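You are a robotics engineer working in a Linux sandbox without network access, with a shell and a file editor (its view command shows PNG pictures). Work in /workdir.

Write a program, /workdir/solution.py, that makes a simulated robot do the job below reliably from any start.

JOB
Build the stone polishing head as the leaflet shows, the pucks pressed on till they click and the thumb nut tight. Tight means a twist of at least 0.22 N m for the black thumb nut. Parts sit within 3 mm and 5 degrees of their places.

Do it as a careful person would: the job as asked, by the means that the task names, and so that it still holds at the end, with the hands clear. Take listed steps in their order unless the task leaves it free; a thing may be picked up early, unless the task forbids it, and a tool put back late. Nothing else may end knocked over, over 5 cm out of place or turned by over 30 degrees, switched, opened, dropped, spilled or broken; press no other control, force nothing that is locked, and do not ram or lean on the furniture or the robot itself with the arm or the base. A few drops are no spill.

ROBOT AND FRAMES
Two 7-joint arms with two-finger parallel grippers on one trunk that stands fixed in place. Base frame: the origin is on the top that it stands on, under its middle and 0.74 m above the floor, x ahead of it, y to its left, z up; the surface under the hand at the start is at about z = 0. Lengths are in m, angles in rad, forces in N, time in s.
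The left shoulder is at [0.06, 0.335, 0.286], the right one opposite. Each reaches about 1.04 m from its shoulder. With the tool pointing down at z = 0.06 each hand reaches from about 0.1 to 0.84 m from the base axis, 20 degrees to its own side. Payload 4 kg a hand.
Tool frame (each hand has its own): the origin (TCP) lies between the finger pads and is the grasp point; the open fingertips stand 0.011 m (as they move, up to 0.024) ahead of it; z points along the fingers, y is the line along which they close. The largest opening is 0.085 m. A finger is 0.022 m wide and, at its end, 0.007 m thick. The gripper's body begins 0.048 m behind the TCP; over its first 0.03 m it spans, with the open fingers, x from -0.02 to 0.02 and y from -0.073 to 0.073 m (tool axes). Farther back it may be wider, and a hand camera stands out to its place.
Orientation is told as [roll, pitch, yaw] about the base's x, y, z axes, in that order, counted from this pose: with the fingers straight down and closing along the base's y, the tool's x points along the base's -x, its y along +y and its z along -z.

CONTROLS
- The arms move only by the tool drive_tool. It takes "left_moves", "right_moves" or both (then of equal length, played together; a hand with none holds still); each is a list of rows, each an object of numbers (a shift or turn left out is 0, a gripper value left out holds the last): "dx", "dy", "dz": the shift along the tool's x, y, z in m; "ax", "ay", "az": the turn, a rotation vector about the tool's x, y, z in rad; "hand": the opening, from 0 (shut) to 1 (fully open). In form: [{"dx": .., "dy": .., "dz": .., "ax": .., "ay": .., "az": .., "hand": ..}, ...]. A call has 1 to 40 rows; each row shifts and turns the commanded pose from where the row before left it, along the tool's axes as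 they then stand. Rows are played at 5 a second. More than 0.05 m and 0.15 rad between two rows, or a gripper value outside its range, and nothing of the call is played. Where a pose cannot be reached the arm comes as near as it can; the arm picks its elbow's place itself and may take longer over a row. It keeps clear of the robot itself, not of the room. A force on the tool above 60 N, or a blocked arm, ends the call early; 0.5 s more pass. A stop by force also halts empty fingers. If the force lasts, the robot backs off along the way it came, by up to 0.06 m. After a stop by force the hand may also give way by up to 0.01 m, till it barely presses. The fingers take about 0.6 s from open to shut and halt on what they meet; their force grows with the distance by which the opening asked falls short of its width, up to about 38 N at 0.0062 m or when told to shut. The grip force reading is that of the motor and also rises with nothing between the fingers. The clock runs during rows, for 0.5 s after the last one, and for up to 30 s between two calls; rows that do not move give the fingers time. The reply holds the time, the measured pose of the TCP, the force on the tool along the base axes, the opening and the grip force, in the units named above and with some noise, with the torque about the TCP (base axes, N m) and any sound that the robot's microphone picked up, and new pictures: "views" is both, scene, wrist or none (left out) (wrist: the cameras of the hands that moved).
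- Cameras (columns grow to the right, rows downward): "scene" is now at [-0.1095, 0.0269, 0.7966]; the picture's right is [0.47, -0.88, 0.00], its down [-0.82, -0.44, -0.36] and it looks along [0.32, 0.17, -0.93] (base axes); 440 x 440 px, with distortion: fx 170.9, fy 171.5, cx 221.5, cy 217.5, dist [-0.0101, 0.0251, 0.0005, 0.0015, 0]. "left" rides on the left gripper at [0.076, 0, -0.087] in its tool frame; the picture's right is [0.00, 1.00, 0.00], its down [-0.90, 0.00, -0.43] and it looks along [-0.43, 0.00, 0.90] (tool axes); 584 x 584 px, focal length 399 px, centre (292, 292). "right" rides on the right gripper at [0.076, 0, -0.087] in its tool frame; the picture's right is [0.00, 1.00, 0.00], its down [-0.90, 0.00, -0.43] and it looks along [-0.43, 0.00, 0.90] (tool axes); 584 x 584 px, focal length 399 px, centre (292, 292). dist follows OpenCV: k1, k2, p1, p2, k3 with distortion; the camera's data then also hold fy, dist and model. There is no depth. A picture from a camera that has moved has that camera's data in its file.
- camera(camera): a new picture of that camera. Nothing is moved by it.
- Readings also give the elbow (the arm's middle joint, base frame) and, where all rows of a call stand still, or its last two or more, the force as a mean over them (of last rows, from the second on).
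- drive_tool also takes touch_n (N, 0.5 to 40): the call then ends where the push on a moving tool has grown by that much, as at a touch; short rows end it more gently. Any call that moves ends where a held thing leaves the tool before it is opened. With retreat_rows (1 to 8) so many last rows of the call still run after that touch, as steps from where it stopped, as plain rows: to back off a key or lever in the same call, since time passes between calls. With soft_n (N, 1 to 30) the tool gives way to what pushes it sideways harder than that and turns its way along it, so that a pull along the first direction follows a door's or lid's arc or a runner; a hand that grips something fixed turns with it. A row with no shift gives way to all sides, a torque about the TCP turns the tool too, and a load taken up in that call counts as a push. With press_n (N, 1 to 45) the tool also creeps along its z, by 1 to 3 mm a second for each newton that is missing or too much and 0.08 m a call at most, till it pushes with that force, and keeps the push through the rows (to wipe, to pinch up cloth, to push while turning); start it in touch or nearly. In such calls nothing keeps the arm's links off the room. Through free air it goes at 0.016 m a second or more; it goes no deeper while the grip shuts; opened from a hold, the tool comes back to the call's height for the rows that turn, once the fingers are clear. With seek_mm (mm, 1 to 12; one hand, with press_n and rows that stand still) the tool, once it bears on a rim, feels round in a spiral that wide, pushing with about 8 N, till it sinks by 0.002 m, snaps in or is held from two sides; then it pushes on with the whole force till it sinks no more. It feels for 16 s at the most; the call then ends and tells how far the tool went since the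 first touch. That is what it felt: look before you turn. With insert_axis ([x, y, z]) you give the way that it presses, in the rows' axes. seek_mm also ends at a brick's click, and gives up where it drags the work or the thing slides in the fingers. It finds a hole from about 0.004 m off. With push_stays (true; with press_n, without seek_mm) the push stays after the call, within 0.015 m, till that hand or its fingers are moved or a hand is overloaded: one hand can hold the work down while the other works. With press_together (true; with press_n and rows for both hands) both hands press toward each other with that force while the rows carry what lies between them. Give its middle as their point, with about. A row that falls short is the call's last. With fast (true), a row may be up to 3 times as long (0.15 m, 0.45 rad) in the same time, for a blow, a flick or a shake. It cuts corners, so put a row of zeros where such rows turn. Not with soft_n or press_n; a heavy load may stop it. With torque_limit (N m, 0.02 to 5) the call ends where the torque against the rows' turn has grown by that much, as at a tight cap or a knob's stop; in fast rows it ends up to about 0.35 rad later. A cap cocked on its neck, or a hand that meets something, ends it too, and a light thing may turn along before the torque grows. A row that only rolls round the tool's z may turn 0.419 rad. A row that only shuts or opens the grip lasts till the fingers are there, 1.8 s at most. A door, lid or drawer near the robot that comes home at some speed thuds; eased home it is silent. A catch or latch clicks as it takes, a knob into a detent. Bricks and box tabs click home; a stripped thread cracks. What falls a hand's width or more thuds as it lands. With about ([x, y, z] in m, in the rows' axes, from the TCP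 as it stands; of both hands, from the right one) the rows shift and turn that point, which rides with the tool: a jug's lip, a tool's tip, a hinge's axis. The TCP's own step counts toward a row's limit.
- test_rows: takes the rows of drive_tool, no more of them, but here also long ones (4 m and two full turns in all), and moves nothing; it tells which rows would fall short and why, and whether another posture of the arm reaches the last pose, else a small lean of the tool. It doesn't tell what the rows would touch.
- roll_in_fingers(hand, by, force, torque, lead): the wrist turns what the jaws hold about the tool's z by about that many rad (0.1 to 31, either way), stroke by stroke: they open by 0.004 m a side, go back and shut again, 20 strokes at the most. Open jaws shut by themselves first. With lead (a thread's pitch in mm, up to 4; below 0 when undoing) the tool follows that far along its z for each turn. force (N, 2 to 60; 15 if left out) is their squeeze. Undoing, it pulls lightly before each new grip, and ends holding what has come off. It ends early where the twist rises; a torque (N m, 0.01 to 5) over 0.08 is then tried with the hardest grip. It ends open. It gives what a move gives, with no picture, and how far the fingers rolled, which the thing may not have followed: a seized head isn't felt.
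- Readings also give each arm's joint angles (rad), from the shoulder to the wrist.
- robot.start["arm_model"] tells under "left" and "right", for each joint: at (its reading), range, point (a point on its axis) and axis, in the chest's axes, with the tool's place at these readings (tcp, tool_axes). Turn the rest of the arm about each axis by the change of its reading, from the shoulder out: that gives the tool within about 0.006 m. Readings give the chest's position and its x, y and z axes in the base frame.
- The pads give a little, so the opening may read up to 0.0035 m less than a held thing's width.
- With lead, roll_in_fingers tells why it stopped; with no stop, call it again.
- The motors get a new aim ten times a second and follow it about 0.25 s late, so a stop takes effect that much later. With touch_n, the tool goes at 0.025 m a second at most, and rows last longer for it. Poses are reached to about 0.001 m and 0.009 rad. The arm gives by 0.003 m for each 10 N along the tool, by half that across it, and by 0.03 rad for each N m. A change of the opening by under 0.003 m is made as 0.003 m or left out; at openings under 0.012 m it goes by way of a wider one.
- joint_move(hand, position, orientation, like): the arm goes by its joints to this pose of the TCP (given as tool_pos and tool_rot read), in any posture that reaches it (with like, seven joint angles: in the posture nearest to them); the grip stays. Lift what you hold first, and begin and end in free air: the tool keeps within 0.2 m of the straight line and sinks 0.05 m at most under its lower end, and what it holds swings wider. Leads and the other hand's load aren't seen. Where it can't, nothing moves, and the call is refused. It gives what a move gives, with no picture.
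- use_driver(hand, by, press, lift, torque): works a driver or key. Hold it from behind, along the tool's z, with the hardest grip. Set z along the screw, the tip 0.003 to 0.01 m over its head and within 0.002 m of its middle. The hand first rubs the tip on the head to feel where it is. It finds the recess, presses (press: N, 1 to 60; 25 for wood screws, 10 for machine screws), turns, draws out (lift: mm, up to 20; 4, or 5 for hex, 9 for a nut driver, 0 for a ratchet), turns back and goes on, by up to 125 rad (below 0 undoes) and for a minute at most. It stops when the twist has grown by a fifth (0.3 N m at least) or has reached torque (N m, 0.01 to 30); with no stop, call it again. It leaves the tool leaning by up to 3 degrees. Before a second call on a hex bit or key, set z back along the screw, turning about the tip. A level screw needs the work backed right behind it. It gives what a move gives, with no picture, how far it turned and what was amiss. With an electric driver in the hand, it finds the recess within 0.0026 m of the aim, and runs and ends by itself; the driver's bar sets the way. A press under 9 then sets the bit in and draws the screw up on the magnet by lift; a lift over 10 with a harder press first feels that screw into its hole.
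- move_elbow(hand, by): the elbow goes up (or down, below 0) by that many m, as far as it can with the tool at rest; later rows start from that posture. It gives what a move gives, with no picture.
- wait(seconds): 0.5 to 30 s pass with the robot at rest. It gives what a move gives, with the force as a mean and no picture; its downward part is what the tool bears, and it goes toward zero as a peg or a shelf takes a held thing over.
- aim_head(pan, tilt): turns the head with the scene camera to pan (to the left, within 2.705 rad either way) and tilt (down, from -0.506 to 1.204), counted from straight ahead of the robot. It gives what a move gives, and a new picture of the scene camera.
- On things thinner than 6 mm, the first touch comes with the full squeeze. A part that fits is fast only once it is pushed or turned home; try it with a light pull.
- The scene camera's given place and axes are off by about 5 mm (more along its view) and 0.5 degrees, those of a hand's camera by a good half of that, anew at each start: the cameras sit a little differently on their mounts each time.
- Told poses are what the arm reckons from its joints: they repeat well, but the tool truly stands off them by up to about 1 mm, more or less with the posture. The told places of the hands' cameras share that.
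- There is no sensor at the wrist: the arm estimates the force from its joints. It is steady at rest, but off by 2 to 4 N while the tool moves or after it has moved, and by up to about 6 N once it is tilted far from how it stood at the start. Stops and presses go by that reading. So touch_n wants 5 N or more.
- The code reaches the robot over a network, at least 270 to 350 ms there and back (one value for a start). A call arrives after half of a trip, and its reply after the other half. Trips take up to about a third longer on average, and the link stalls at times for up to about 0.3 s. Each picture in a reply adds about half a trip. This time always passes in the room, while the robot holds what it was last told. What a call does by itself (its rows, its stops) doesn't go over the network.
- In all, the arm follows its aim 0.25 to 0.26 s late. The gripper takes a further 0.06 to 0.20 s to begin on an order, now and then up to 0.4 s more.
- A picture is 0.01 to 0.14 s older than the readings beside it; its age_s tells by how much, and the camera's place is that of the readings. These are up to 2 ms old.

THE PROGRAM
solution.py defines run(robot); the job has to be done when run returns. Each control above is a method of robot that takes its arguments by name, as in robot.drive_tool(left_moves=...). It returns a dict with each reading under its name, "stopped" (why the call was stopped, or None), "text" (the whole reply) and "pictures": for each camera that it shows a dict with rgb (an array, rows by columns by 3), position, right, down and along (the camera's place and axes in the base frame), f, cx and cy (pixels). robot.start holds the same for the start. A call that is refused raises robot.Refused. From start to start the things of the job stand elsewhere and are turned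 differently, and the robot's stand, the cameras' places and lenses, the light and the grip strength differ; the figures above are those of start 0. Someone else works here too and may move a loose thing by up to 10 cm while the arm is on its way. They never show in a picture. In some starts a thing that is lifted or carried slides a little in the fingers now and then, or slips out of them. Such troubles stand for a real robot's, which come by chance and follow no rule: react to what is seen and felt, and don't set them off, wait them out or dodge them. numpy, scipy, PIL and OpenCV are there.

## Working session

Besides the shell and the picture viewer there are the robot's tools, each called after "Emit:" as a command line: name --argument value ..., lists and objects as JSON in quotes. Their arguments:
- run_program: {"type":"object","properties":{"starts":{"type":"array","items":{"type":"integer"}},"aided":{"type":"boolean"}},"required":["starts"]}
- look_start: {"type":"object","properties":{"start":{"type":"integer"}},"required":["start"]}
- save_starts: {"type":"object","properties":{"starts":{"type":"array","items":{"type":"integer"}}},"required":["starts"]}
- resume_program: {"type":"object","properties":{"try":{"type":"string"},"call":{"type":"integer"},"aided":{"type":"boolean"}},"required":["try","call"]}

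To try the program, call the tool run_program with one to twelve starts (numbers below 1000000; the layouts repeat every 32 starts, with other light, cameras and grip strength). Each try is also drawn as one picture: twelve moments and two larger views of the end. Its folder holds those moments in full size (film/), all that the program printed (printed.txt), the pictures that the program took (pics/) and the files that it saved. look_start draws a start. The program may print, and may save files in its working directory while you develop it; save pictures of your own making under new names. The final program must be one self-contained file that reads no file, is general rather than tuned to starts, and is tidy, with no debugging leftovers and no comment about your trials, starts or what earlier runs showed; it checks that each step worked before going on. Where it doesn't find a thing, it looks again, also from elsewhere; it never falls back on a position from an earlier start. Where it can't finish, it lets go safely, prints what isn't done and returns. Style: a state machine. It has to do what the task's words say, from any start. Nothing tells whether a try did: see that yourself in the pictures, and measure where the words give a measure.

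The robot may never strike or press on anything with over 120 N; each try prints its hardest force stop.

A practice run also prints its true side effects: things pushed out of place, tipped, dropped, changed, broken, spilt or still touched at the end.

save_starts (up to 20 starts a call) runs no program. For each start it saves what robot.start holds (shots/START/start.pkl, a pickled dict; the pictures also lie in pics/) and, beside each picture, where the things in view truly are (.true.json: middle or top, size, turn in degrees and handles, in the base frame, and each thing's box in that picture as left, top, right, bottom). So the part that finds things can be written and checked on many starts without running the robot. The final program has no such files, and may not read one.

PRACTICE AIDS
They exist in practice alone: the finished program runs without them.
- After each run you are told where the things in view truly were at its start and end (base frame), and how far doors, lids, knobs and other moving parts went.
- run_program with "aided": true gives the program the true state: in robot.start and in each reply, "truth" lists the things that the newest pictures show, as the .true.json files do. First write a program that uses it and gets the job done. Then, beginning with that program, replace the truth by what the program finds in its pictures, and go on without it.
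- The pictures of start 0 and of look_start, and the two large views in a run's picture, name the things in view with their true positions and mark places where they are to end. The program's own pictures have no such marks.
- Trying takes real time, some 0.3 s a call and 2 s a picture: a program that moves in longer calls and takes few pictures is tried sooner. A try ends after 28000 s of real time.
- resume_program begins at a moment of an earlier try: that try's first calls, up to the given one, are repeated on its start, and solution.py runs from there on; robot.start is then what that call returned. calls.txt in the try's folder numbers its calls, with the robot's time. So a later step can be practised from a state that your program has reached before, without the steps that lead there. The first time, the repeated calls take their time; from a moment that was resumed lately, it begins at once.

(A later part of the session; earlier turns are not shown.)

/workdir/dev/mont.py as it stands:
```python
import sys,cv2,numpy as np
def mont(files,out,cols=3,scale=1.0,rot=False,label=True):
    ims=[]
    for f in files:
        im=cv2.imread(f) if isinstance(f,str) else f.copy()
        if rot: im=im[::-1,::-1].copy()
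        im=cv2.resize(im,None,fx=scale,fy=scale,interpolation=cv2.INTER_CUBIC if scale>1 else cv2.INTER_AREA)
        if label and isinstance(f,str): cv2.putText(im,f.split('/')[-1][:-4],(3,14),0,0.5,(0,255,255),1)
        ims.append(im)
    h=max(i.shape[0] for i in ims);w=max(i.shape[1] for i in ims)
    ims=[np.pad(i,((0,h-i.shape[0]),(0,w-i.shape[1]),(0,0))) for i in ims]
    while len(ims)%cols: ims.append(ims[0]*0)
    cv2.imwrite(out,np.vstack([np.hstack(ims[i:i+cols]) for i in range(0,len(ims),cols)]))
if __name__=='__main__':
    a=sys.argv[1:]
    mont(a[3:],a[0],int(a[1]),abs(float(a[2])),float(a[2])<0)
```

```bash
cd /workdir; ls; ls dev src runs; cat src/a_model.py
```

```text
dev
pics
runs
shots
solution.py
src
start0
dev:
colors.py
common.py
fitdisc.py
fitdisc2.py
geo.py
lay0.png
lay1.png
layouts.py
lib.py
m.png
m2.png
meas.py
mont.py
sc0.png
sc1.png
t_spot.py
x0.npy

runs:
002_start1
004_start0
005_start0
006_start3

src:
a_model.py
b_vision.py
"""Builds the stone polishing head in the order of its leaflet.

Cushion rings and pucks go on the pegs of the drive disc, brush blocks in its
pockets, washer and thumb nut on its stud, and the splash ring round its rim.
Things are found by colour and then located by fitting their edges in the hand
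cameras' pictures.  The class Job at the end is the state machine.

Lengths are in m and angles in rad.  A place is a 4 x 4 matrix in the base
frame.  A hand pose is [x, y, z, heading, tilt]: heading is the direction of the
hand's camera side, and tilt leans the wrist to that side about the line along
which the fingers close, so that a part held with a tilt still stays level.
"""
import itertools
from collections import namedtuple

import cv2
import numpy as np
from scipy import ndimage
from scipy.spatial.transform import Rotation

MM = 0.001
TURN = 2 * np.pi


# ------------------------------------------------------------------ geometry

def wrap(angle, period=TURN):
    return (angle + period / 2) % period - period / 2


def direction(angle):
    return np.stack([np.cos(angle), np.sin(angle)], axis=-1)


def length(vectors):
    return np.linalg.norm(vectors, axis=-1)


def bearing(vectors):
    return np.arctan2(vectors[..., 1], vectors[..., 0])


def make_place(position, axes):
    place = np.eye(4)
    place[:3, :3], place[:3, 3] = axes, position
    return place


def offset(step):
    """The place given by a shift (step[:3]) and a rotation vector (step[3:])."""
    return make_place(step[:3], Rotation.from_rotvec(step[3:]).as_matrix())


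def level(x=0.0, y=0.0, z=0.0, yaw=0.0):
    return offset([x, y, z, 0.0, 0.0, yaw])


def apply(place, points):
    return points @ place[:3, :3].T + place[:3, 3]


def inverse(place):
    return np.linalg.inv(place)


def yaw_of(place):
    return bearing(place[:3, 0])


def circle(radius, z, count):
    return np.c_[np.reshape(radius, (-1, 1)) * direction(np.arange(count) * TURN / count), np.full(count, z)]


def lattice(*axes):
    return np.array(list(itertools.product(*axes)), float)


# -------------------------------------------------------------------- shapes

class Shape:
    """A thing in its own frame (origin in the middle of its foot), built from sizes in mm.

    It consists of points on its edges, solids that hide such points, and marks:
    points that show a known colour.
    """

    def __init__(self):
        self.points = np.zeros((0, 3))
        self.tangents = np.zeros((0, 3))
        self.solids = []
        self.marks = []

    def loop(self, points):
        tangents = np.roll(points, -1, axis=0) - np.roll(points, 1, axis=0)
        return self._edge(points, tangents)

    def rim(self, radius, z):
        return self.loop(circle(radius, z, int(np.clip(3 * radius, 20, 140))))

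    def line(self, start, end):
        span = np.subtract(end, start)
        count = max(2, int(length(span) / 2.5))
        shares = (np.arange(count) + 0.7) / (count + 0.4)
        return self._edge(start + np.outer(shares, span), np.tile(span, (count, 1)))

    def _edge(self, points, tangents):
        self.points = np.vstack([self.points, points * MM])
        self.tangents = np.vstack([self.tangents, tangents / length(tangents)[:, None]])
        return self

    def tube(self, inner, outer, bottom, top):
        self.solids.append((np.eye(4), True, np.array([inner or -9, bottom]) * MM, np.array([outer, top]) * MM))
        return self

    def block(self, low, high):
        self.solids.append((np.eye(4), False, np.array(low) * MM, np.array(high) * MM))
        return self

    def box_edges(self, low, high):
        for start, end in itertools.combinations(lattice(*zip(low, high)), 2):
            if np.count_nonzero(end - start) == 1:
                self.line(start, end)
        return self

    def mark(self, colour, *points):
        self.marks.append((colour, np.vstack(points) * MM))
        return self

    def add(self, other, place):
        self.points = np.vstack([self.points, apply(place, other.points)])
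        self.tangents = np.vstack([self.tangents, other.tangents @ place[:3, :3].T])
        self.solids += [(into @ inverse(place), *rest) for into, *rest in other.solids]
        return self

    def hides(self, points, eye):
        """Which of the points the solids hide from the eye (both in the shape's frame)."""
        rays = eye - points
        rays /= length(rays)[:, None]
        steps = np.r_[0.8, 1.5, np.arange(2.5, 62, 2.5)] * MM
        samples = points[:, None] + rays[:, None] * steps[:, None]
        hidden = np.zeros(len(points), bool)
        for into, is_round, low, high in self.solids:
            local = apply(into, samples)
            if is_round:
                local = np.stack([length(local[..., :2]), local[..., 2]], axis=-1)
            hidden |= ((local > low + 0.1 * MM) & (local < high - 0.1 * MM)).all(axis=-1).any(axis=1)
        return hidden

    def corners(self):
        """For each solid, points whose hull encloses it."""
        for into, is_round, low, high in self.solids:
            if is_round:
                yield apply(inverse(into), np.vstack([circle(high[0], z, 24) for z in (low[1], high[1])]))
            else:
                yield apply(inverse(into), lattice(*zip(low, high)))


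def ring_shape():
    shape = Shape().rim(22, 10).rim(22, 0).rim(8.6, 10).rim(8.6, 0).tube(8.6, 22, 0, 10)
    return shape.mark('red', circle(12, 10, 10), circle(19, 10, 16)).mark('wood', circle(27, 0, 24))


def puck_shape():
    shape = Shape().rim(24.3, 22).rim(25, 0).rim(25, 15.6).tube(0, 25, 0, 15.6).tube(8, 24.3, 15.6, 22)
    return shape.mark('green', circle(15, 22, 13), circle(21, 22, 19)).mark('wood', circle(30, 0, 24))


def brush_shape():
    base, tongue = ((-24, -14, 0), (24, 14, 14)), ((-51, -8, 4.5), (-24, 8, 9.5))
    shape = Shape().box_edges(*base).box_edges(*tongue).block(*base).block(*tongue)
    shape.block((-23, -13, 14), (23, 13, 34))
    shape.mark('blue', lattice((-48, -42, -36, -30), (-5, 0, 5), (9.5,)),
               lattice((-18, -6, 6, 18), (-14, 14), (8,)), lattice((24,), (-8, 0, 8), (8,)))
    shape.mark('bristle', lattice((-18, -9, 0, 9, 18), (-9, 0, 9), (33,)))
    return shape.mark('wood', lattice((-20, -7, 7, 20), (-19, 19), (0,)), lattice((29,), (-10, 0, 10), (0,)),
                      lattice((-48, -39, -30), (-14, 14), (0,)), lattice((-57,), (-5, 5), (0,)))


def washer_shape():
    shape = Shape().rim(27.8, 8.8).rim(28, 0).rim(4.6, 9).tube(4.6, 27.8, 0, 8.8)
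    return shape.mark('brass', circle(10, 9, 8), circle(24, 9, 20)).mark('wood', circle(33, 0, 24))


def nut_shape():
    lobes = 16 + np.cos(6 * np.arange(54) * TURN / 54)
    shape = Shape().loop(circle(lobes, 16, 54)).loop(circle(lobes, 0, 54)).rim(7.5, 16).rim(4.6, 16)
    shape.tube(0, 15, 0, 16).mark('dark', circle(12, 16, 18)).mark('brass', circle(6.1, 16, 10))
    return shape.mark('wood', circle(22, 0, 24))


def splash_shape():
    shape = Shape().rim(107, 28).rim(100.7, 28).rim(107, 0).rim(100.7, 0).tube(100.7, 107, 0, 28)
    return shape.mark('brass', circle(104, 27, 60)).mark('wood', circle(116, 0, 30), circle(88, 0, 30))


PLATE = 18 * MM
PEGS = [level(yaw=k * TURN / 3) @ level(70 * MM, 0, PLATE) for k in range(3)]
POCKETS = [level(yaw=(k + 0.5) * TURN / 3) @ level(68 * MM, 0, PLATE) for k in range(3)]


def disc_shape():
    shape = Shape().rim(108, 7).rim(98.5, 18).rim(100, 16.5).tube(0, 108, 0, 7).tube(0, 100, 7, 16.5)
    shape.tube(0, 98.5, 16.5, 18).rim(3, 43).tube(0, 4, 18, 42)
    peg = Shape().rim(6, 20).rim(8, 18).rim(8, 0).tube(0, 8, 0, 18).tube(0, 6, 18, 20)
    pocket = Shape().block((24.6, -17.6, 0), (27.6, 17.6, 4)).line((24.6, -14, 0), (24.6, 14, 0))
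    for side in (-1, 1):
        near, far = sorted((14.6 * side, 17.6 * side))
        pocket.block((-27.6, near, 0), (24.6, far, 4))
        pocket.line((-24, near, 0), (24, near, 0)).line((-24, far, 0), (24, far, 0))
    for peg_place, pocket_place in zip(PEGS, POCKETS):
        shape.add(peg, peg_place).add(pocket, pocket_place)
    shape.mark('steel', circle(35, 18, 12), circle(96, 18, 36), circle(105, 7, 24))
    return shape.mark('wood', circle(116, 0, 48))


# radius and height: of the whole thing.  width: between the fingers.  period: the turn after
# which it looks the same (0 if round).  patch: colour, inner and outer radius and height of the
# patch by which it is spotted.
Kind = namedtuple('Kind', 'name shape radius height width period patch')
RING = Kind('cushion ring', ring_shape(), 0.022, 0.010, 0.044, 0, ('red', 0.009, 0.021, 0.007))
PUCK = Kind('puck', puck_shape(), 0.025, 0.022, 0.050, 0, ('green', 0.009, 0.024, 0.021))
BRUSH = Kind('brush block', brush_shape(), 0.028, 0.034, 0.028, TURN, ('blue', 0.0, 0.007, 0.009))
WASHER = Kind('washer', washer_shape(), 0.028, 0.009, 0.056, 0, ('brass', 0.006, 0.027, 0.007))
NUT = Kind('thumb nut', nut_shape(), 0.017, 0.016, 0.031, TURN / 6, ('dark', 0.008, 0.016, 0.012))
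SPLASH = Kind('splash ring', splash_shape(), 0.107, 0.028, 0.0063, 0, ('brass', 0.100, 0.108, 0.022))
DISC = Kind('drive disc', disc_shape(), 0.108, 0.043, None, TURN / 3, ('steel', 0.0, 0.104, 0.014))
KINDS = (DISC, RING, PUCK, BRUSH, WASHER, NUT, SPLASH)


# ---------------------------------------------------------------------- hand

FULL_OPENING = 0.085
FINGER_HALF_WIDTH = 0.011


def tip_reach(opening):
    """How far the fingertips stand ahead of the TCP."""
    return np.sqrt(0.0567 ** 2 - (opening / 2 - 0.0055) ** 2) - 0.032


def finger_corners(opening):
    """Points, in the tool frame, whose hulls enclose the fingers and their links."""
    tip, pad = tip_reach(opening), opening / 2
    for side in ([1, 1, 1], [1, -1, 1]):
        yield side * np.vstack([lattice((-0.011, 0.011), (pad, pad + 0.007), (tip,)),
                                lattice((-0.012, 0.012), (pad, pad + 0.015), (tip - 0.038,))])
        yield side * np.vstack([lattice((-0.02, 0.02), (pad + 0.002, pad + 0.032), (tip - 0.034,)),
                                lattice((-0.02, 0.02), (0.008, 0.075), (-0.06,))])
    yield lattice((-0.02, 0.02), (-0.03, 0.03), (-0.048, -0.06))
```

```bash
cd /workdir; cat src/b_vision.py; cat dev/lib.py; cat dev/t_spot.py; cat dev/common.py
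```

```text
# -------------------------------------------------------------------- vision

def chroma(rgb):
    """Brightness, and red and blue against green on a log scale."""
    smooth = cv2.GaussianBlur(rgb.astype(np.float32), (0, 0), 1.0)
    log = np.log(smooth + 6)
    return smooth, np.stack([log[..., 0] - log[..., 1], log[..., 2] - log[..., 1]], axis=-1)


def wood_tone(picture):
    """The chroma of the table top in this camera: the most orange of its common colours."""
    smooth, tones = chroma(picture['rgb'])
    tones = tones[(smooth[..., 1] > 45) & (tones[..., 0] < 0.45) & (tones[..., 1] > -0.7)]
    orange = tones @ [0.5, -0.87]
    tone = tones[orange > np.percentile(orange, 80)].mean(axis=0)
    for _ in range(6):
        tone = tones[length(tones - tone) < 0.09].mean(axis=0)
    return tone


class View:
    """A picture with its camera.  `clear` tells the pixels that the own hand leaves free."""

    def __init__(self, picture, tone, mount=(0,) * 6):
        self.rgb = picture['rgb'].astype(np.float32)
        left, _, right = np.linalg.svd(np.column_stack([picture[axis] for axis in ('right', 'down', 'along')]))
        self.told = make_place(picture['position'], left @ right)
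        self.place = self.told @ offset(mount)
        self.focal = np.array([picture['f'], picture.get('fy', picture['f'])])
        self.centre = np.array([picture['cx'], picture['cy']]) - 0.5
        self.distortion = picture.get('dist')
        self.clear = np.zeros(self.rgb.shape[:2], bool)
        self.clear[3:-3, 3:-3] = True
        self.colours = self._classify(tone)

    def _classify(self, tone):
        smooth, tones = chroma(self.rgb)
        red, blue = np.moveaxis(tones - tone, -1, 0)
        orange = 0.5 * red - 0.87 * blue
        wood = (abs(0.87 * red + 0.5 * blue) < 0.08) & (orange > -0.14) & (orange < 0.2)
        light = smooth[..., 1] / (np.median(smooth[wood, 1]) if wood.any() else 110)
        glare = smooth[..., :2].min(axis=-1) > 235
        colours = {'wood': wood & ~glare, 'red': (red > 0.3) & (blue > -0.25),
                   'green': (red < -0.33) & (blue < 0.2), 'blue': (blue > 0.44) & (red < -0.24),
                   'brass': (blue < -0.26) & (red < 0.3) | glare}
        colours['steel'] = (orange < -0.17) & ~colours['green'] & ~colours['blue'] | glare
        colours['dark'] = colours['steel'] & (light < 0.65) | (light < 0.2)
        colours['bristle'] = (orange < -0.08) & ~colours['green'] & ~colours['blue']
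        return colours

    @property
    def eye(self):
        return self.place[:3, 3]

    def project(self, points, place=None):
        place = self.place if place is None else place
        local = (points - place[:3, 3]) @ place[:3, :3]
        flat = np.clip(local[..., :2] / np.maximum(local[..., 2:], 1e-3), -4, 4)
        if self.distortion is not None:
            square = (flat ** 2).sum(axis=-1, keepdims=True)
            flat = flat * (1 + self.distortion[0] * square + self.distortion[1] * square ** 2)
        return flat * self.focal + self.centre

    def read(self, layer, pixels):
        """The values of a layer at the pixels; those outside read as its border."""
        index = np.clip(np.rint(pixels), 0, np.array(layer.shape[::-1]) - 1).astype(int)
        return layer[index[..., 1], index[..., 0]]

    def shows(self, colour, points):
        return self.read(self.colours[colour] & self.clear, self.project(points))

    def without(self, place, hulls, margin):
        """A copy of `clear` without the hulls of these sets of points, grown by a margin in pixels."""
        covered = np.zeros(self.clear.shape, np.uint8)
        for points in hulls:
            pixels = np.rint(self.project(apply(place, points))).astype(np.int32)
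            cv2.fillConvexPoly(covered, cv2.convexHull(pixels), 1)
        return self.clear & ~cv2.dilate(covered, np.ones((2 * margin + 1,) * 2, np.uint8)).astype(bool)

    def edge_strength(self, pixels, normals, reach):
        """The colour gradient across each edge point, at steps of half a pixel within the reach."""
        steps = np.arange(-2 * reach - 4, 2 * reach + 5) / 2
        across = pixels[:, None] + normals[:, None] * steps[:, None]
        along = normals[:, None, ::-1] * [1, -1]
        profile = sum(cv2.remap(self.rgb, (across + k * along).astype(np.float32), None, cv2.INTER_LINEAR,
                                borderMode=cv2.BORDER_REPLICATE) for k in (-1.2, 0, 1.2)) / 3
        return 2 * length(ndimage.gaussian_filter1d(profile, 1.2, axis=1, order=1))[:, 4:-4]


def match(view, shape, place, span, step, yaws=(0.0,), skip=()):
    """Shifts and turns a shape till its marks best show their colours.  Gives (score, place)."""
    shifts = np.arange(-round(span / step), round(span / step) + 1) * step
    shifts = lattice(shifts, shifts, (0,))
    best = (0.0, place)
    for yaw in yaws:
        turned = place @ level(yaw=yaw)
        eye = apply(inverse(turned), view.eye)
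        shares = []
        for colour, points in shape.marks:
            points = points[~shape.hides(points, eye)]
            if colour not in skip:
                pixels = view.project(apply(turned, points) + shifts[:, None])
                seen = view.read(view.clear, pixels)
                hits = (view.read(view.colours[colour], pixels) & seen).sum(axis=1)
                shares.append(hits / np.maximum(seen.sum(axis=1), 0.65 * len(points) + 1e-6))
        scores = np.prod(shares, axis=0)
        if scores.max() > best[0]:
            top = shifts[scores.argmax()]
            plateau = (scores > 0.97 * scores.max()) & (length(shifts - top) < 4 * step)
            best = (scores.max(), level(*shifts[plateau].mean(axis=0)) @ turned)
    return best


def candidates(view, kind, floor):
    """Points where a patch of the kind's colour and size lies at that floor's height."""
    colour, inner, outer, height = kind.patch
    cell = 0.002 if outer < 0.05 else 0.004
    ticks = np.arange(-0.5, 0.5, cell) * (1 if view.distortion is None else 2)
    middle = view.eye + view.place[:3, 2] * view.eye[2] / max(-view.place[2, 2], 0.7)
    ground = np.stack(np.broadcast_arrays(middle[0] + ticks[:, None], middle[1] + ticks, floor + height), axis=-1)
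    patch = view.shows(colour, ground).astype(np.float32)
    side = np.arange(-int(outer / cell) - 10, int(outer / cell) + 11) * cell
    radius = np.hypot(side[:, None], side)
    inside = (radius >= inner) & (radius <= outer)
    beyond = (radius > outer + 5 * cell) & (radius < outer + 10 * cell)
    response = cv2.filter2D(patch, -1, inside / inside.sum() - beyond / beyond.sum(), borderType=cv2.BORDER_CONSTANT)
    peaks = (response > 0.3) & (response == ndimage.maximum_filter(response, 15))
    return ground[peaks][np.argsort(-response[peaks])][:, :2]


Sighting = namedtuple('Sighting', 'kind place score')


def spot(view, kind, floor=0.0, near=None):
    """The things of a kind that a picture shows standing on the table, or on a floor above it."""
    found, tried = [], []
    for point in candidates(view, kind, floor):
        if len(tried) == 14 or any(length(point - other) < 0.025 for other in tried):
            continue
        if near is not None and length(point - near[0]) > near[1]:
            continue
        tried.append(point)
        place, skip = level(*point, floor), ('wood',) if floor else ()
        if kind is BRUSH:
            _, place = match(view, kind.shape, place, 0.045, 0.005, np.arange(24) * TURN / 24, skip)
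        yaws = np.arange(-3, 4) * 0.05 if kind is BRUSH else (0.0,)
        score, place = match(view, kind.shape, place, 0.01, 0.0015, yaws, skip)
        if score > 0.4:
            found.append(Sighting(kind, place, score))
    found.sort(key=lambda sighting: -sighting.score)
    return [a for i, a in enumerate(found)
            if all(length(a.place[:2, 3] - b.place[:2, 3]) > 1.2 * kind.radius for b in found[:i])]


class Edges:
    """The points on a shape's edges that a view can see."""

    def __init__(self, view, shape, place, clear=None):
        clear = view.clear if clear is None else clear
        keep = view.read(clear, view.project(apply(place, shape.points)))
        keep[keep] = ~shape.hides(shape.points[keep], apply(inverse(place), view.eye))
        self.view, self.points, self.tangents = view, shape.points[keep], shape.tangents[keep]

    def linearise(self, project, count):
        """Pixels, normals and the motion across the edge per unit of each of the parameters."""
        pixels = project(self.points, np.zeros(count))
        along = project(self.points + self.tangents * 1e-4, np.zeros(count)) - pixels
        normals = along[:, ::-1] * [1, -1] / np.maximum(length(along), 1e-9)[:, None]
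        motion = [((project(self.points, step) - pixels) * normals).sum(axis=1) for step in np.eye(count) * 1e-5]
        return pixels, normals, np.transpose(motion) / 1e-5

    def misses(self, pixels, normals, reach):
        """How far the picture's edge lies from each point, and how much that counts."""
        strength = self.view.edge_strength(pixels, normals, reach)
        peak = strength.argmax(axis=1)
        inner = np.clip(peak, 1, 4 * reach - 1)
        before, top, after = (strength[np.arange(len(peak)), inner + k] for k in (-1, 0, 1))
        miss = (inner + 0.5 * (before - after) / np.minimum(before - 2 * top + after, -1e-6)) / 2 - reach
        sure = (peak == inner) * np.clip((top - 2.5) / 6, 0, 1)
        return np.where(sure > 0, miss, 0), sure


def robust_step(motion, miss, sure, prior, sigma):
    """The least-squares step that removes the misses, with a pull of the parameters back by `prior`."""
    free = sigma > 0
    step = np.zeros(len(sigma))
    for scale in (2.0, 1.0, 0.6, 0.6):
        weights = 0.2 * sure / (1 + ((miss - motion @ step) / scale) ** 2)
        weighted = motion[:, free].T * weights
        step[free] = np.linalg.solve(weighted @ motion[:, free] + np.diag(sigma[free] ** -2.0),
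                                     weighted @ miss - prior[free] / sigma[free] ** 2)
    return step


Fit = namedtuple('Fit', 'place share')


def fit(view, shape, place, span, sigma, clear=None):
    """Lays a shape's edges on the picture's.  Gives the place and the share of edge points that agree.

    span and sigma hold, for the three shifts and three turns in the shape's frame, how far
    to search and how far the place may be off (0: not at all).
    """
    span, sigma, moved = np.array(span, float), np.array(sigma, float), np.zeros(6)
    edges = Edges(view, shape, place, clear)
    if len(edges.points) < 12:
        return Fit(place, 0.0)

    def project(points, step):
        return view.project(apply(place @ offset(moved + step), points))

    for _ in range(2):
        pixels, normals, motion = edges.linearise(project, 6)
        travel = np.percentile(abs(motion), 90, axis=0) * span
        most = 15 if np.count_nonzero(span) < 3 else 8
        counts = np.minimum(np.ceil(travel), most).astype(int)
        steps = lattice(*[np.linspace(-s, s, 2 * n + 1) for s, n in zip(span, counts)])
        shifts = steps @ motion.T
        reach = int(abs(shifts).max()) + 2
        strength = view.edge_strength(pixels, normals, reach)
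        strength = strength / (strength + 12)
        strength = ndimage.gaussian_filter1d(strength, max(1.0, travel.max() / most), axis=1)
        scores = strength[np.arange(len(pixels)), np.rint(2 * (shifts + reach)).astype(int)].sum(axis=1)
        moved += steps[scores.argmax()]
        span = span * 1.5 / np.maximum(counts, 1.5)
    edges = Edges(view, shape, place @ offset(moved), clear)
    if len(edges.points) < 12:
        return Fit(place, 0.0)
    for reach in (3, 2, 2, 2):
        pixels, normals, motion = edges.linearise(project, 6)
        miss, sure = edges.misses(pixels, normals, reach)
        moved += robust_step(motion, miss, sure, moved, sigma)
    return Fit(place @ offset(moved), np.mean((sure > 0.15) & (abs(miss) < 1.0)))


def best_turn(view, shape, place, period, clear=None):
    """The place, turned about its z so that the shape's edges meet the strongest edges of the picture."""
    def strength(turned):
        edges = Edges(view, shape, turned, clear)
        if len(edges.points) < 12:
            return 0.0
        pixels, normals, _ = edges.linearise(lambda points, _: view.project(apply(turned, points)), 1)
        peaks = view.edge_strength(pixels, normals, 2).max(axis=1)
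        return np.mean(peaks / (peaks + 12))

    return max((place @ level(yaw=yaw) for yaw in np.arange(-30, 30) * period / 60), key=strength)


def calibrate(views, shape, places, disc, disc_sigma):
    """Finds how the camera sits on its mount from several views of the disc.

    places holds where each view by itself puts the disc.  Gives the mount's error, the disc's
    place and the share of edge points that agree.
    """
    sigma = np.r_[0.003, 0.003, 0.005, 0.006, 0.006, 0.006, disc_sigma]
    edges = [Edges(view, shape, place) for view, place in zip(views, places)]
    state = np.zeros(12)
    for round_ in range(7):
        rows = []
        for edge, place in zip(edges, places):
            def project(points, step, view=edge.view):
                total = state + step
                return view.project(apply(disc @ offset(total[6:]), points), view.told @ offset(total[:6]))

            pixels, normals, motion = edge.linearise(project, 12)
            if round_ < 3:
                miss = ((edge.view.project(apply(place, edge.points)) - pixels) * normals).sum(axis=1)
                rows.append((motion, miss, np.ones(len(miss))))
            else:
                rows.append((motion, *edge.misses(pixels, normals, 2)))
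        motion, miss, sure = (np.concatenate(column) for column in zip(*rows))
        state += robust_step(motion, miss, sure, state, sigma)
    return state[:6], disc @ offset(state[6:]), np.mean((sure > 0.15) & (abs(miss) < 1.0))
import glob,sys,types,pickle,json
import numpy as np,cv2
S=types.ModuleType('S')
for f in sorted(glob.glob('/workdir/src/*.py')): exec(compile(open(f).read(),f,'exec'),S.__dict__)
sys.path.insert(0,'/workdir/dev')
from mont import mont
np.set_printoptions(suppress=True,precision=4,linewidth=170)
def tool(r,h): return S.make_place(r[h+'_tool_pos'],S.Rotation.from_euler('xyz',r[h+'_tool_rot']).as_matrix()@np.diag([-1.,1,-1]))
def mkview(p,r,h,tone=None,mount=np.zeros(6),margin=14):
    v=S.View(p,S.wood_tone(p) if tone is None else tone,mount)
    if h!='scene': v.clear=v.without(tool(r,h),S.finger_corners(r[h+'_grip_width']),margin)
    return v
def draw(v,items,scale=1.0,crop=None,mask=True,gamma=0.75):
    im=(255*(v.rgb[...,::-1]/255)**gamma).astype('u1').copy()
    if mask: im[cv2.morphologyEx(v.clear.astype('u1'),cv2.MORPH_GRADIENT,np.ones((2,2)))>0]=(255,0,255)
    im=cv2.resize(im,None,fx=scale,fy=scale,interpolation=cv2.INTER_CUBIC)
    for k,(sh,pl) in enumerate(items):
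        e=S.Edges(v,sh,pl)
        for u in v.project(S.apply(pl,e.points)): cv2.circle(im,tuple(np.round(((u+.5)*scale-.5)*16).astype(int)),int(9*scale**.5),[(0,255,255),(255,255,0),(0,0,255)][k%3],-1,cv2.LINE_AA,shift=4)
    if crop is not None:
        c=v.project(crop[0]);im=cv2.getRectSubPix(im,(int(crop[1]*scale),)*2,(float(c[0]*scale),float(c[1]*scale)))
    return im[::-1,::-1].copy()
NAMES={'red cushion ring':'RING','green polishing puck':'PUCK','blue brush block':'BRUSH','brass clamp washer':'WASHER','black thumb nut':'NUT','yellow splash ring':'SPLASH','drive disc':'DISC'}
def truth(things):
    out=[]
    for t in things:
        if t['name'] in NAMES:
            k=getattr(S,NAMES[t['name']]);y=np.radians(t['yaw']);pl=S.level(*t['centre'][:2],t['foot_top_z'][0],y)
            if k is S.BRUSH: pl=pl@S.level(0.0135)
            if k is S.DISC: pl=pl@S.level(yaw=np.pi/2)
            out.append((k,pl))
    return out
from lib import *
import time,collections
st=collections.defaultdict(list);t0=time.time()
for s in range(0,32):
    r=pickle.load(open(f'../shots/{s}/start.pkl','rb'));T=truth(json.load(open(f'../shots/{s}/pics/000_scene.true.json'))['things'])
    for h in sys.argv[1:]:
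        v=mkview(r['pictures'][h],r,h)
        for k in S.KINDS:
            F=S.spot(v,k);used=set()
            for f in F:
                d,i=min((S.length(f.place[:2,3]-p[:2,3]),i) for i,(kk,p) in enumerate(T) if kk is k)
                if d<0.02: used.add(i);st[k.name].append((f.score,d*1000,abs(S.wrap(S.yaw_of(f.place)-S.yaw_of(T[i][1]))) if k is S.BRUSH else 0))
                else: print('FP',s,h,k.name,f.place[:2,3],round(f.score,2),round(d,3))
            for i,(kk,p) in enumerate(T):
                if kk is k and i not in used and h!='scene':
                    c=v.read(v.clear,v.project(S.apply(p,k.shape.points))).mean()
                    if c>0.85: print('miss',s,h,k.name,p[:2,3],round(c,2),round(S.match(v,k.shape,p,.008,.001)[0],2))
for k,a in st.items(): a=np.array(a);print(k,len(a),'score',np.percentile(a[:,0],[0,10,50]),'err',a[:,1].max().round(1),a[:,2].max().round(2))
print(time.time()-t0)
import numpy as np, cv2, pickle
from scipy.spatial.transform import Rotation as Rot
R0=np.diag([-1.,1.,-1.])
def rpy2R(r): return Rot.from_euler('xyz',r).as_matrix()@R0
def R2rpy(R): return Rot.from_matrix(R@R0).as_euler('xyz')
SH={'left':np.array([0.06,0.335,0.286]),'right':np.array([0.06,-0.335,0.286])}
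def tip(w): return np.sqrt(0.0567**2-(w/2-0.0055)**2)-0.032
class Bot:
    def __init__(s,robot):
        s.r=robot; s.last=robot.start; s.cmd={h:s.pose(h) for h in SH}
    def pose(s,h): return np.array(s.last[h+'_tool_pos']),rpy2R(s.last[h+'_tool_rot'])
    def take(s,r,h=None,show=False):
        s.last=r
        if h: s.cmd[h]=s.pose(h)
        if show: print('   ',[l for l in r['text'].split('\n') if not l.startswith(('chest','head','left_' if h=='right' else 'right_'))])
        return r
    def rows(s,h,p,R,hand=None,step=0.04,astep=0.13):
        p0,Ra=s.cmd[h]; rv=Rot.from_matrix(Ra.T@R).as_rotvec()
        n=max(1,int(np.ceil(max(np.linalg.norm(p-p0)/step,np.linalg.norm(rv)/astep))))
        out=[];Rc=Ra
        for i in range(n):
            d=Rc.T@(p-p0)/n
            r=dict(dx=d[0],dy=d[1],dz=d[2],ax=rv[0]/n,ay=rv[1]/n,az=rv[2]/n)
            r={k:float(v) for k,v in r.items()}
            if hand is not None: r['hand']=hand
            out.append(r); Rc=Rc@Rot.from_rotvec(rv/n).as_matrix()
        return out
    def go(s,h,p,R=None,hand=None,step=0.04,astep=0.13,show=False,**kw):
        p=np.array(p,float)
        if R is None: R=s.cmd[h][1]
        rows=s.rows(h,p,R,hand,step,astep)
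        for i in range(0,len(rows),40):
            s.last=s.r.drive_tool(**{h+'_moves':rows[i:i+40]},**kw)
        q,Rq=s.pose(h); s.cmd[h]=(p,R)
        if s.last['stopped'] or 'out of reach' in s.last['text'] or kw: s.cmd[h]=(q,Rq)
        print('go',h,np.round(p,4),'err',np.round((q-p)*1000,1),s.last['stopped'],s.last[h+'_joint angles'],s.last[h+'_elbow'],s.last['clock'],'REACH'*('out of reach' in s.last['text']))
        if show: s.take(s.last,h,True)
        return s.last
    def grip(s,h,w):
        s.last=s.r.drive_tool(**{h+'_moves':[dict(hand=min(1,w/0.085))]}); print('grip',w,s.last[h+'_grip_width'],s.last[h+'_finger_force'],s.last['clock'])
    def jm(s,h,p,R):
        p=np.array(p,float);w=p-R[:,2]*0.3095-SH[h];az=np.arctan2(w[1],w[0]);d=np.linalg.norm(w)
        q4=np.arccos(np.clip((d*d-.4208**2-.3143**2)/(2*.4208*.3143),-1,1));q2=np.pi/2-np.arcsin(w[2]/d)-np.arccos(np.clip((.4208**2+d*d-.3143**2)/(2*.4208*d),-1,1))
        yaw=np.arctan2(-R[0,1],R[1,1]);q7=(az-yaw)%(2*np.pi)-np.pi
        like=[-az if h=='left' else az,q2,0,q4,0,np.pi-q2-q4,q7]
        s.take(s.r.joint_move(hand=h,position=list(p),orientation=list(R2rpy(R)),like=[float(v) for v in like]),h)
        print('jm',np.round(like,3),s.last[h+'_joint angles'],np.round((s.pose(h)[0]-p)*1000,1),s.last['clock']); s.cmd[h]=(p,R)
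    def snap(s,cam,name):
        r=s.r.camera(camera=cam); p=r['pictures'][cam]
        pickle.dump((p,{k:v for k,v in s.last.items() if k!='pictures'}),open(name+'.pkl','wb'))
        cv2.imwrite(name+'.png',p['rgb'][...,::-1]); return p
CAM=np.array([0.076,0,-0.087]); A=np.radians(25.5)
def look_pose(target,dirv,dist,up):
    a=np.array(dirv,float);a/=np.linalg.norm(a)
    r=np.cross(a,up);r/=np.linalg.norm(r);d=np.cross(a,r)
    Ct=np.array([[0,1,0],[-np.cos(A),0,-np.sin(A)],[-np.sin(A),0,np.cos(A)]]).T
    R=np.array([r,d,a]).T@Ct.T
    return np.array(target)-a*dist-R@CAM,R
def Y(yaw,tilt=0): return rpy2R([0,0,yaw])@Rot.from_rotvec([0,-tilt,0]).as_matrix()
```

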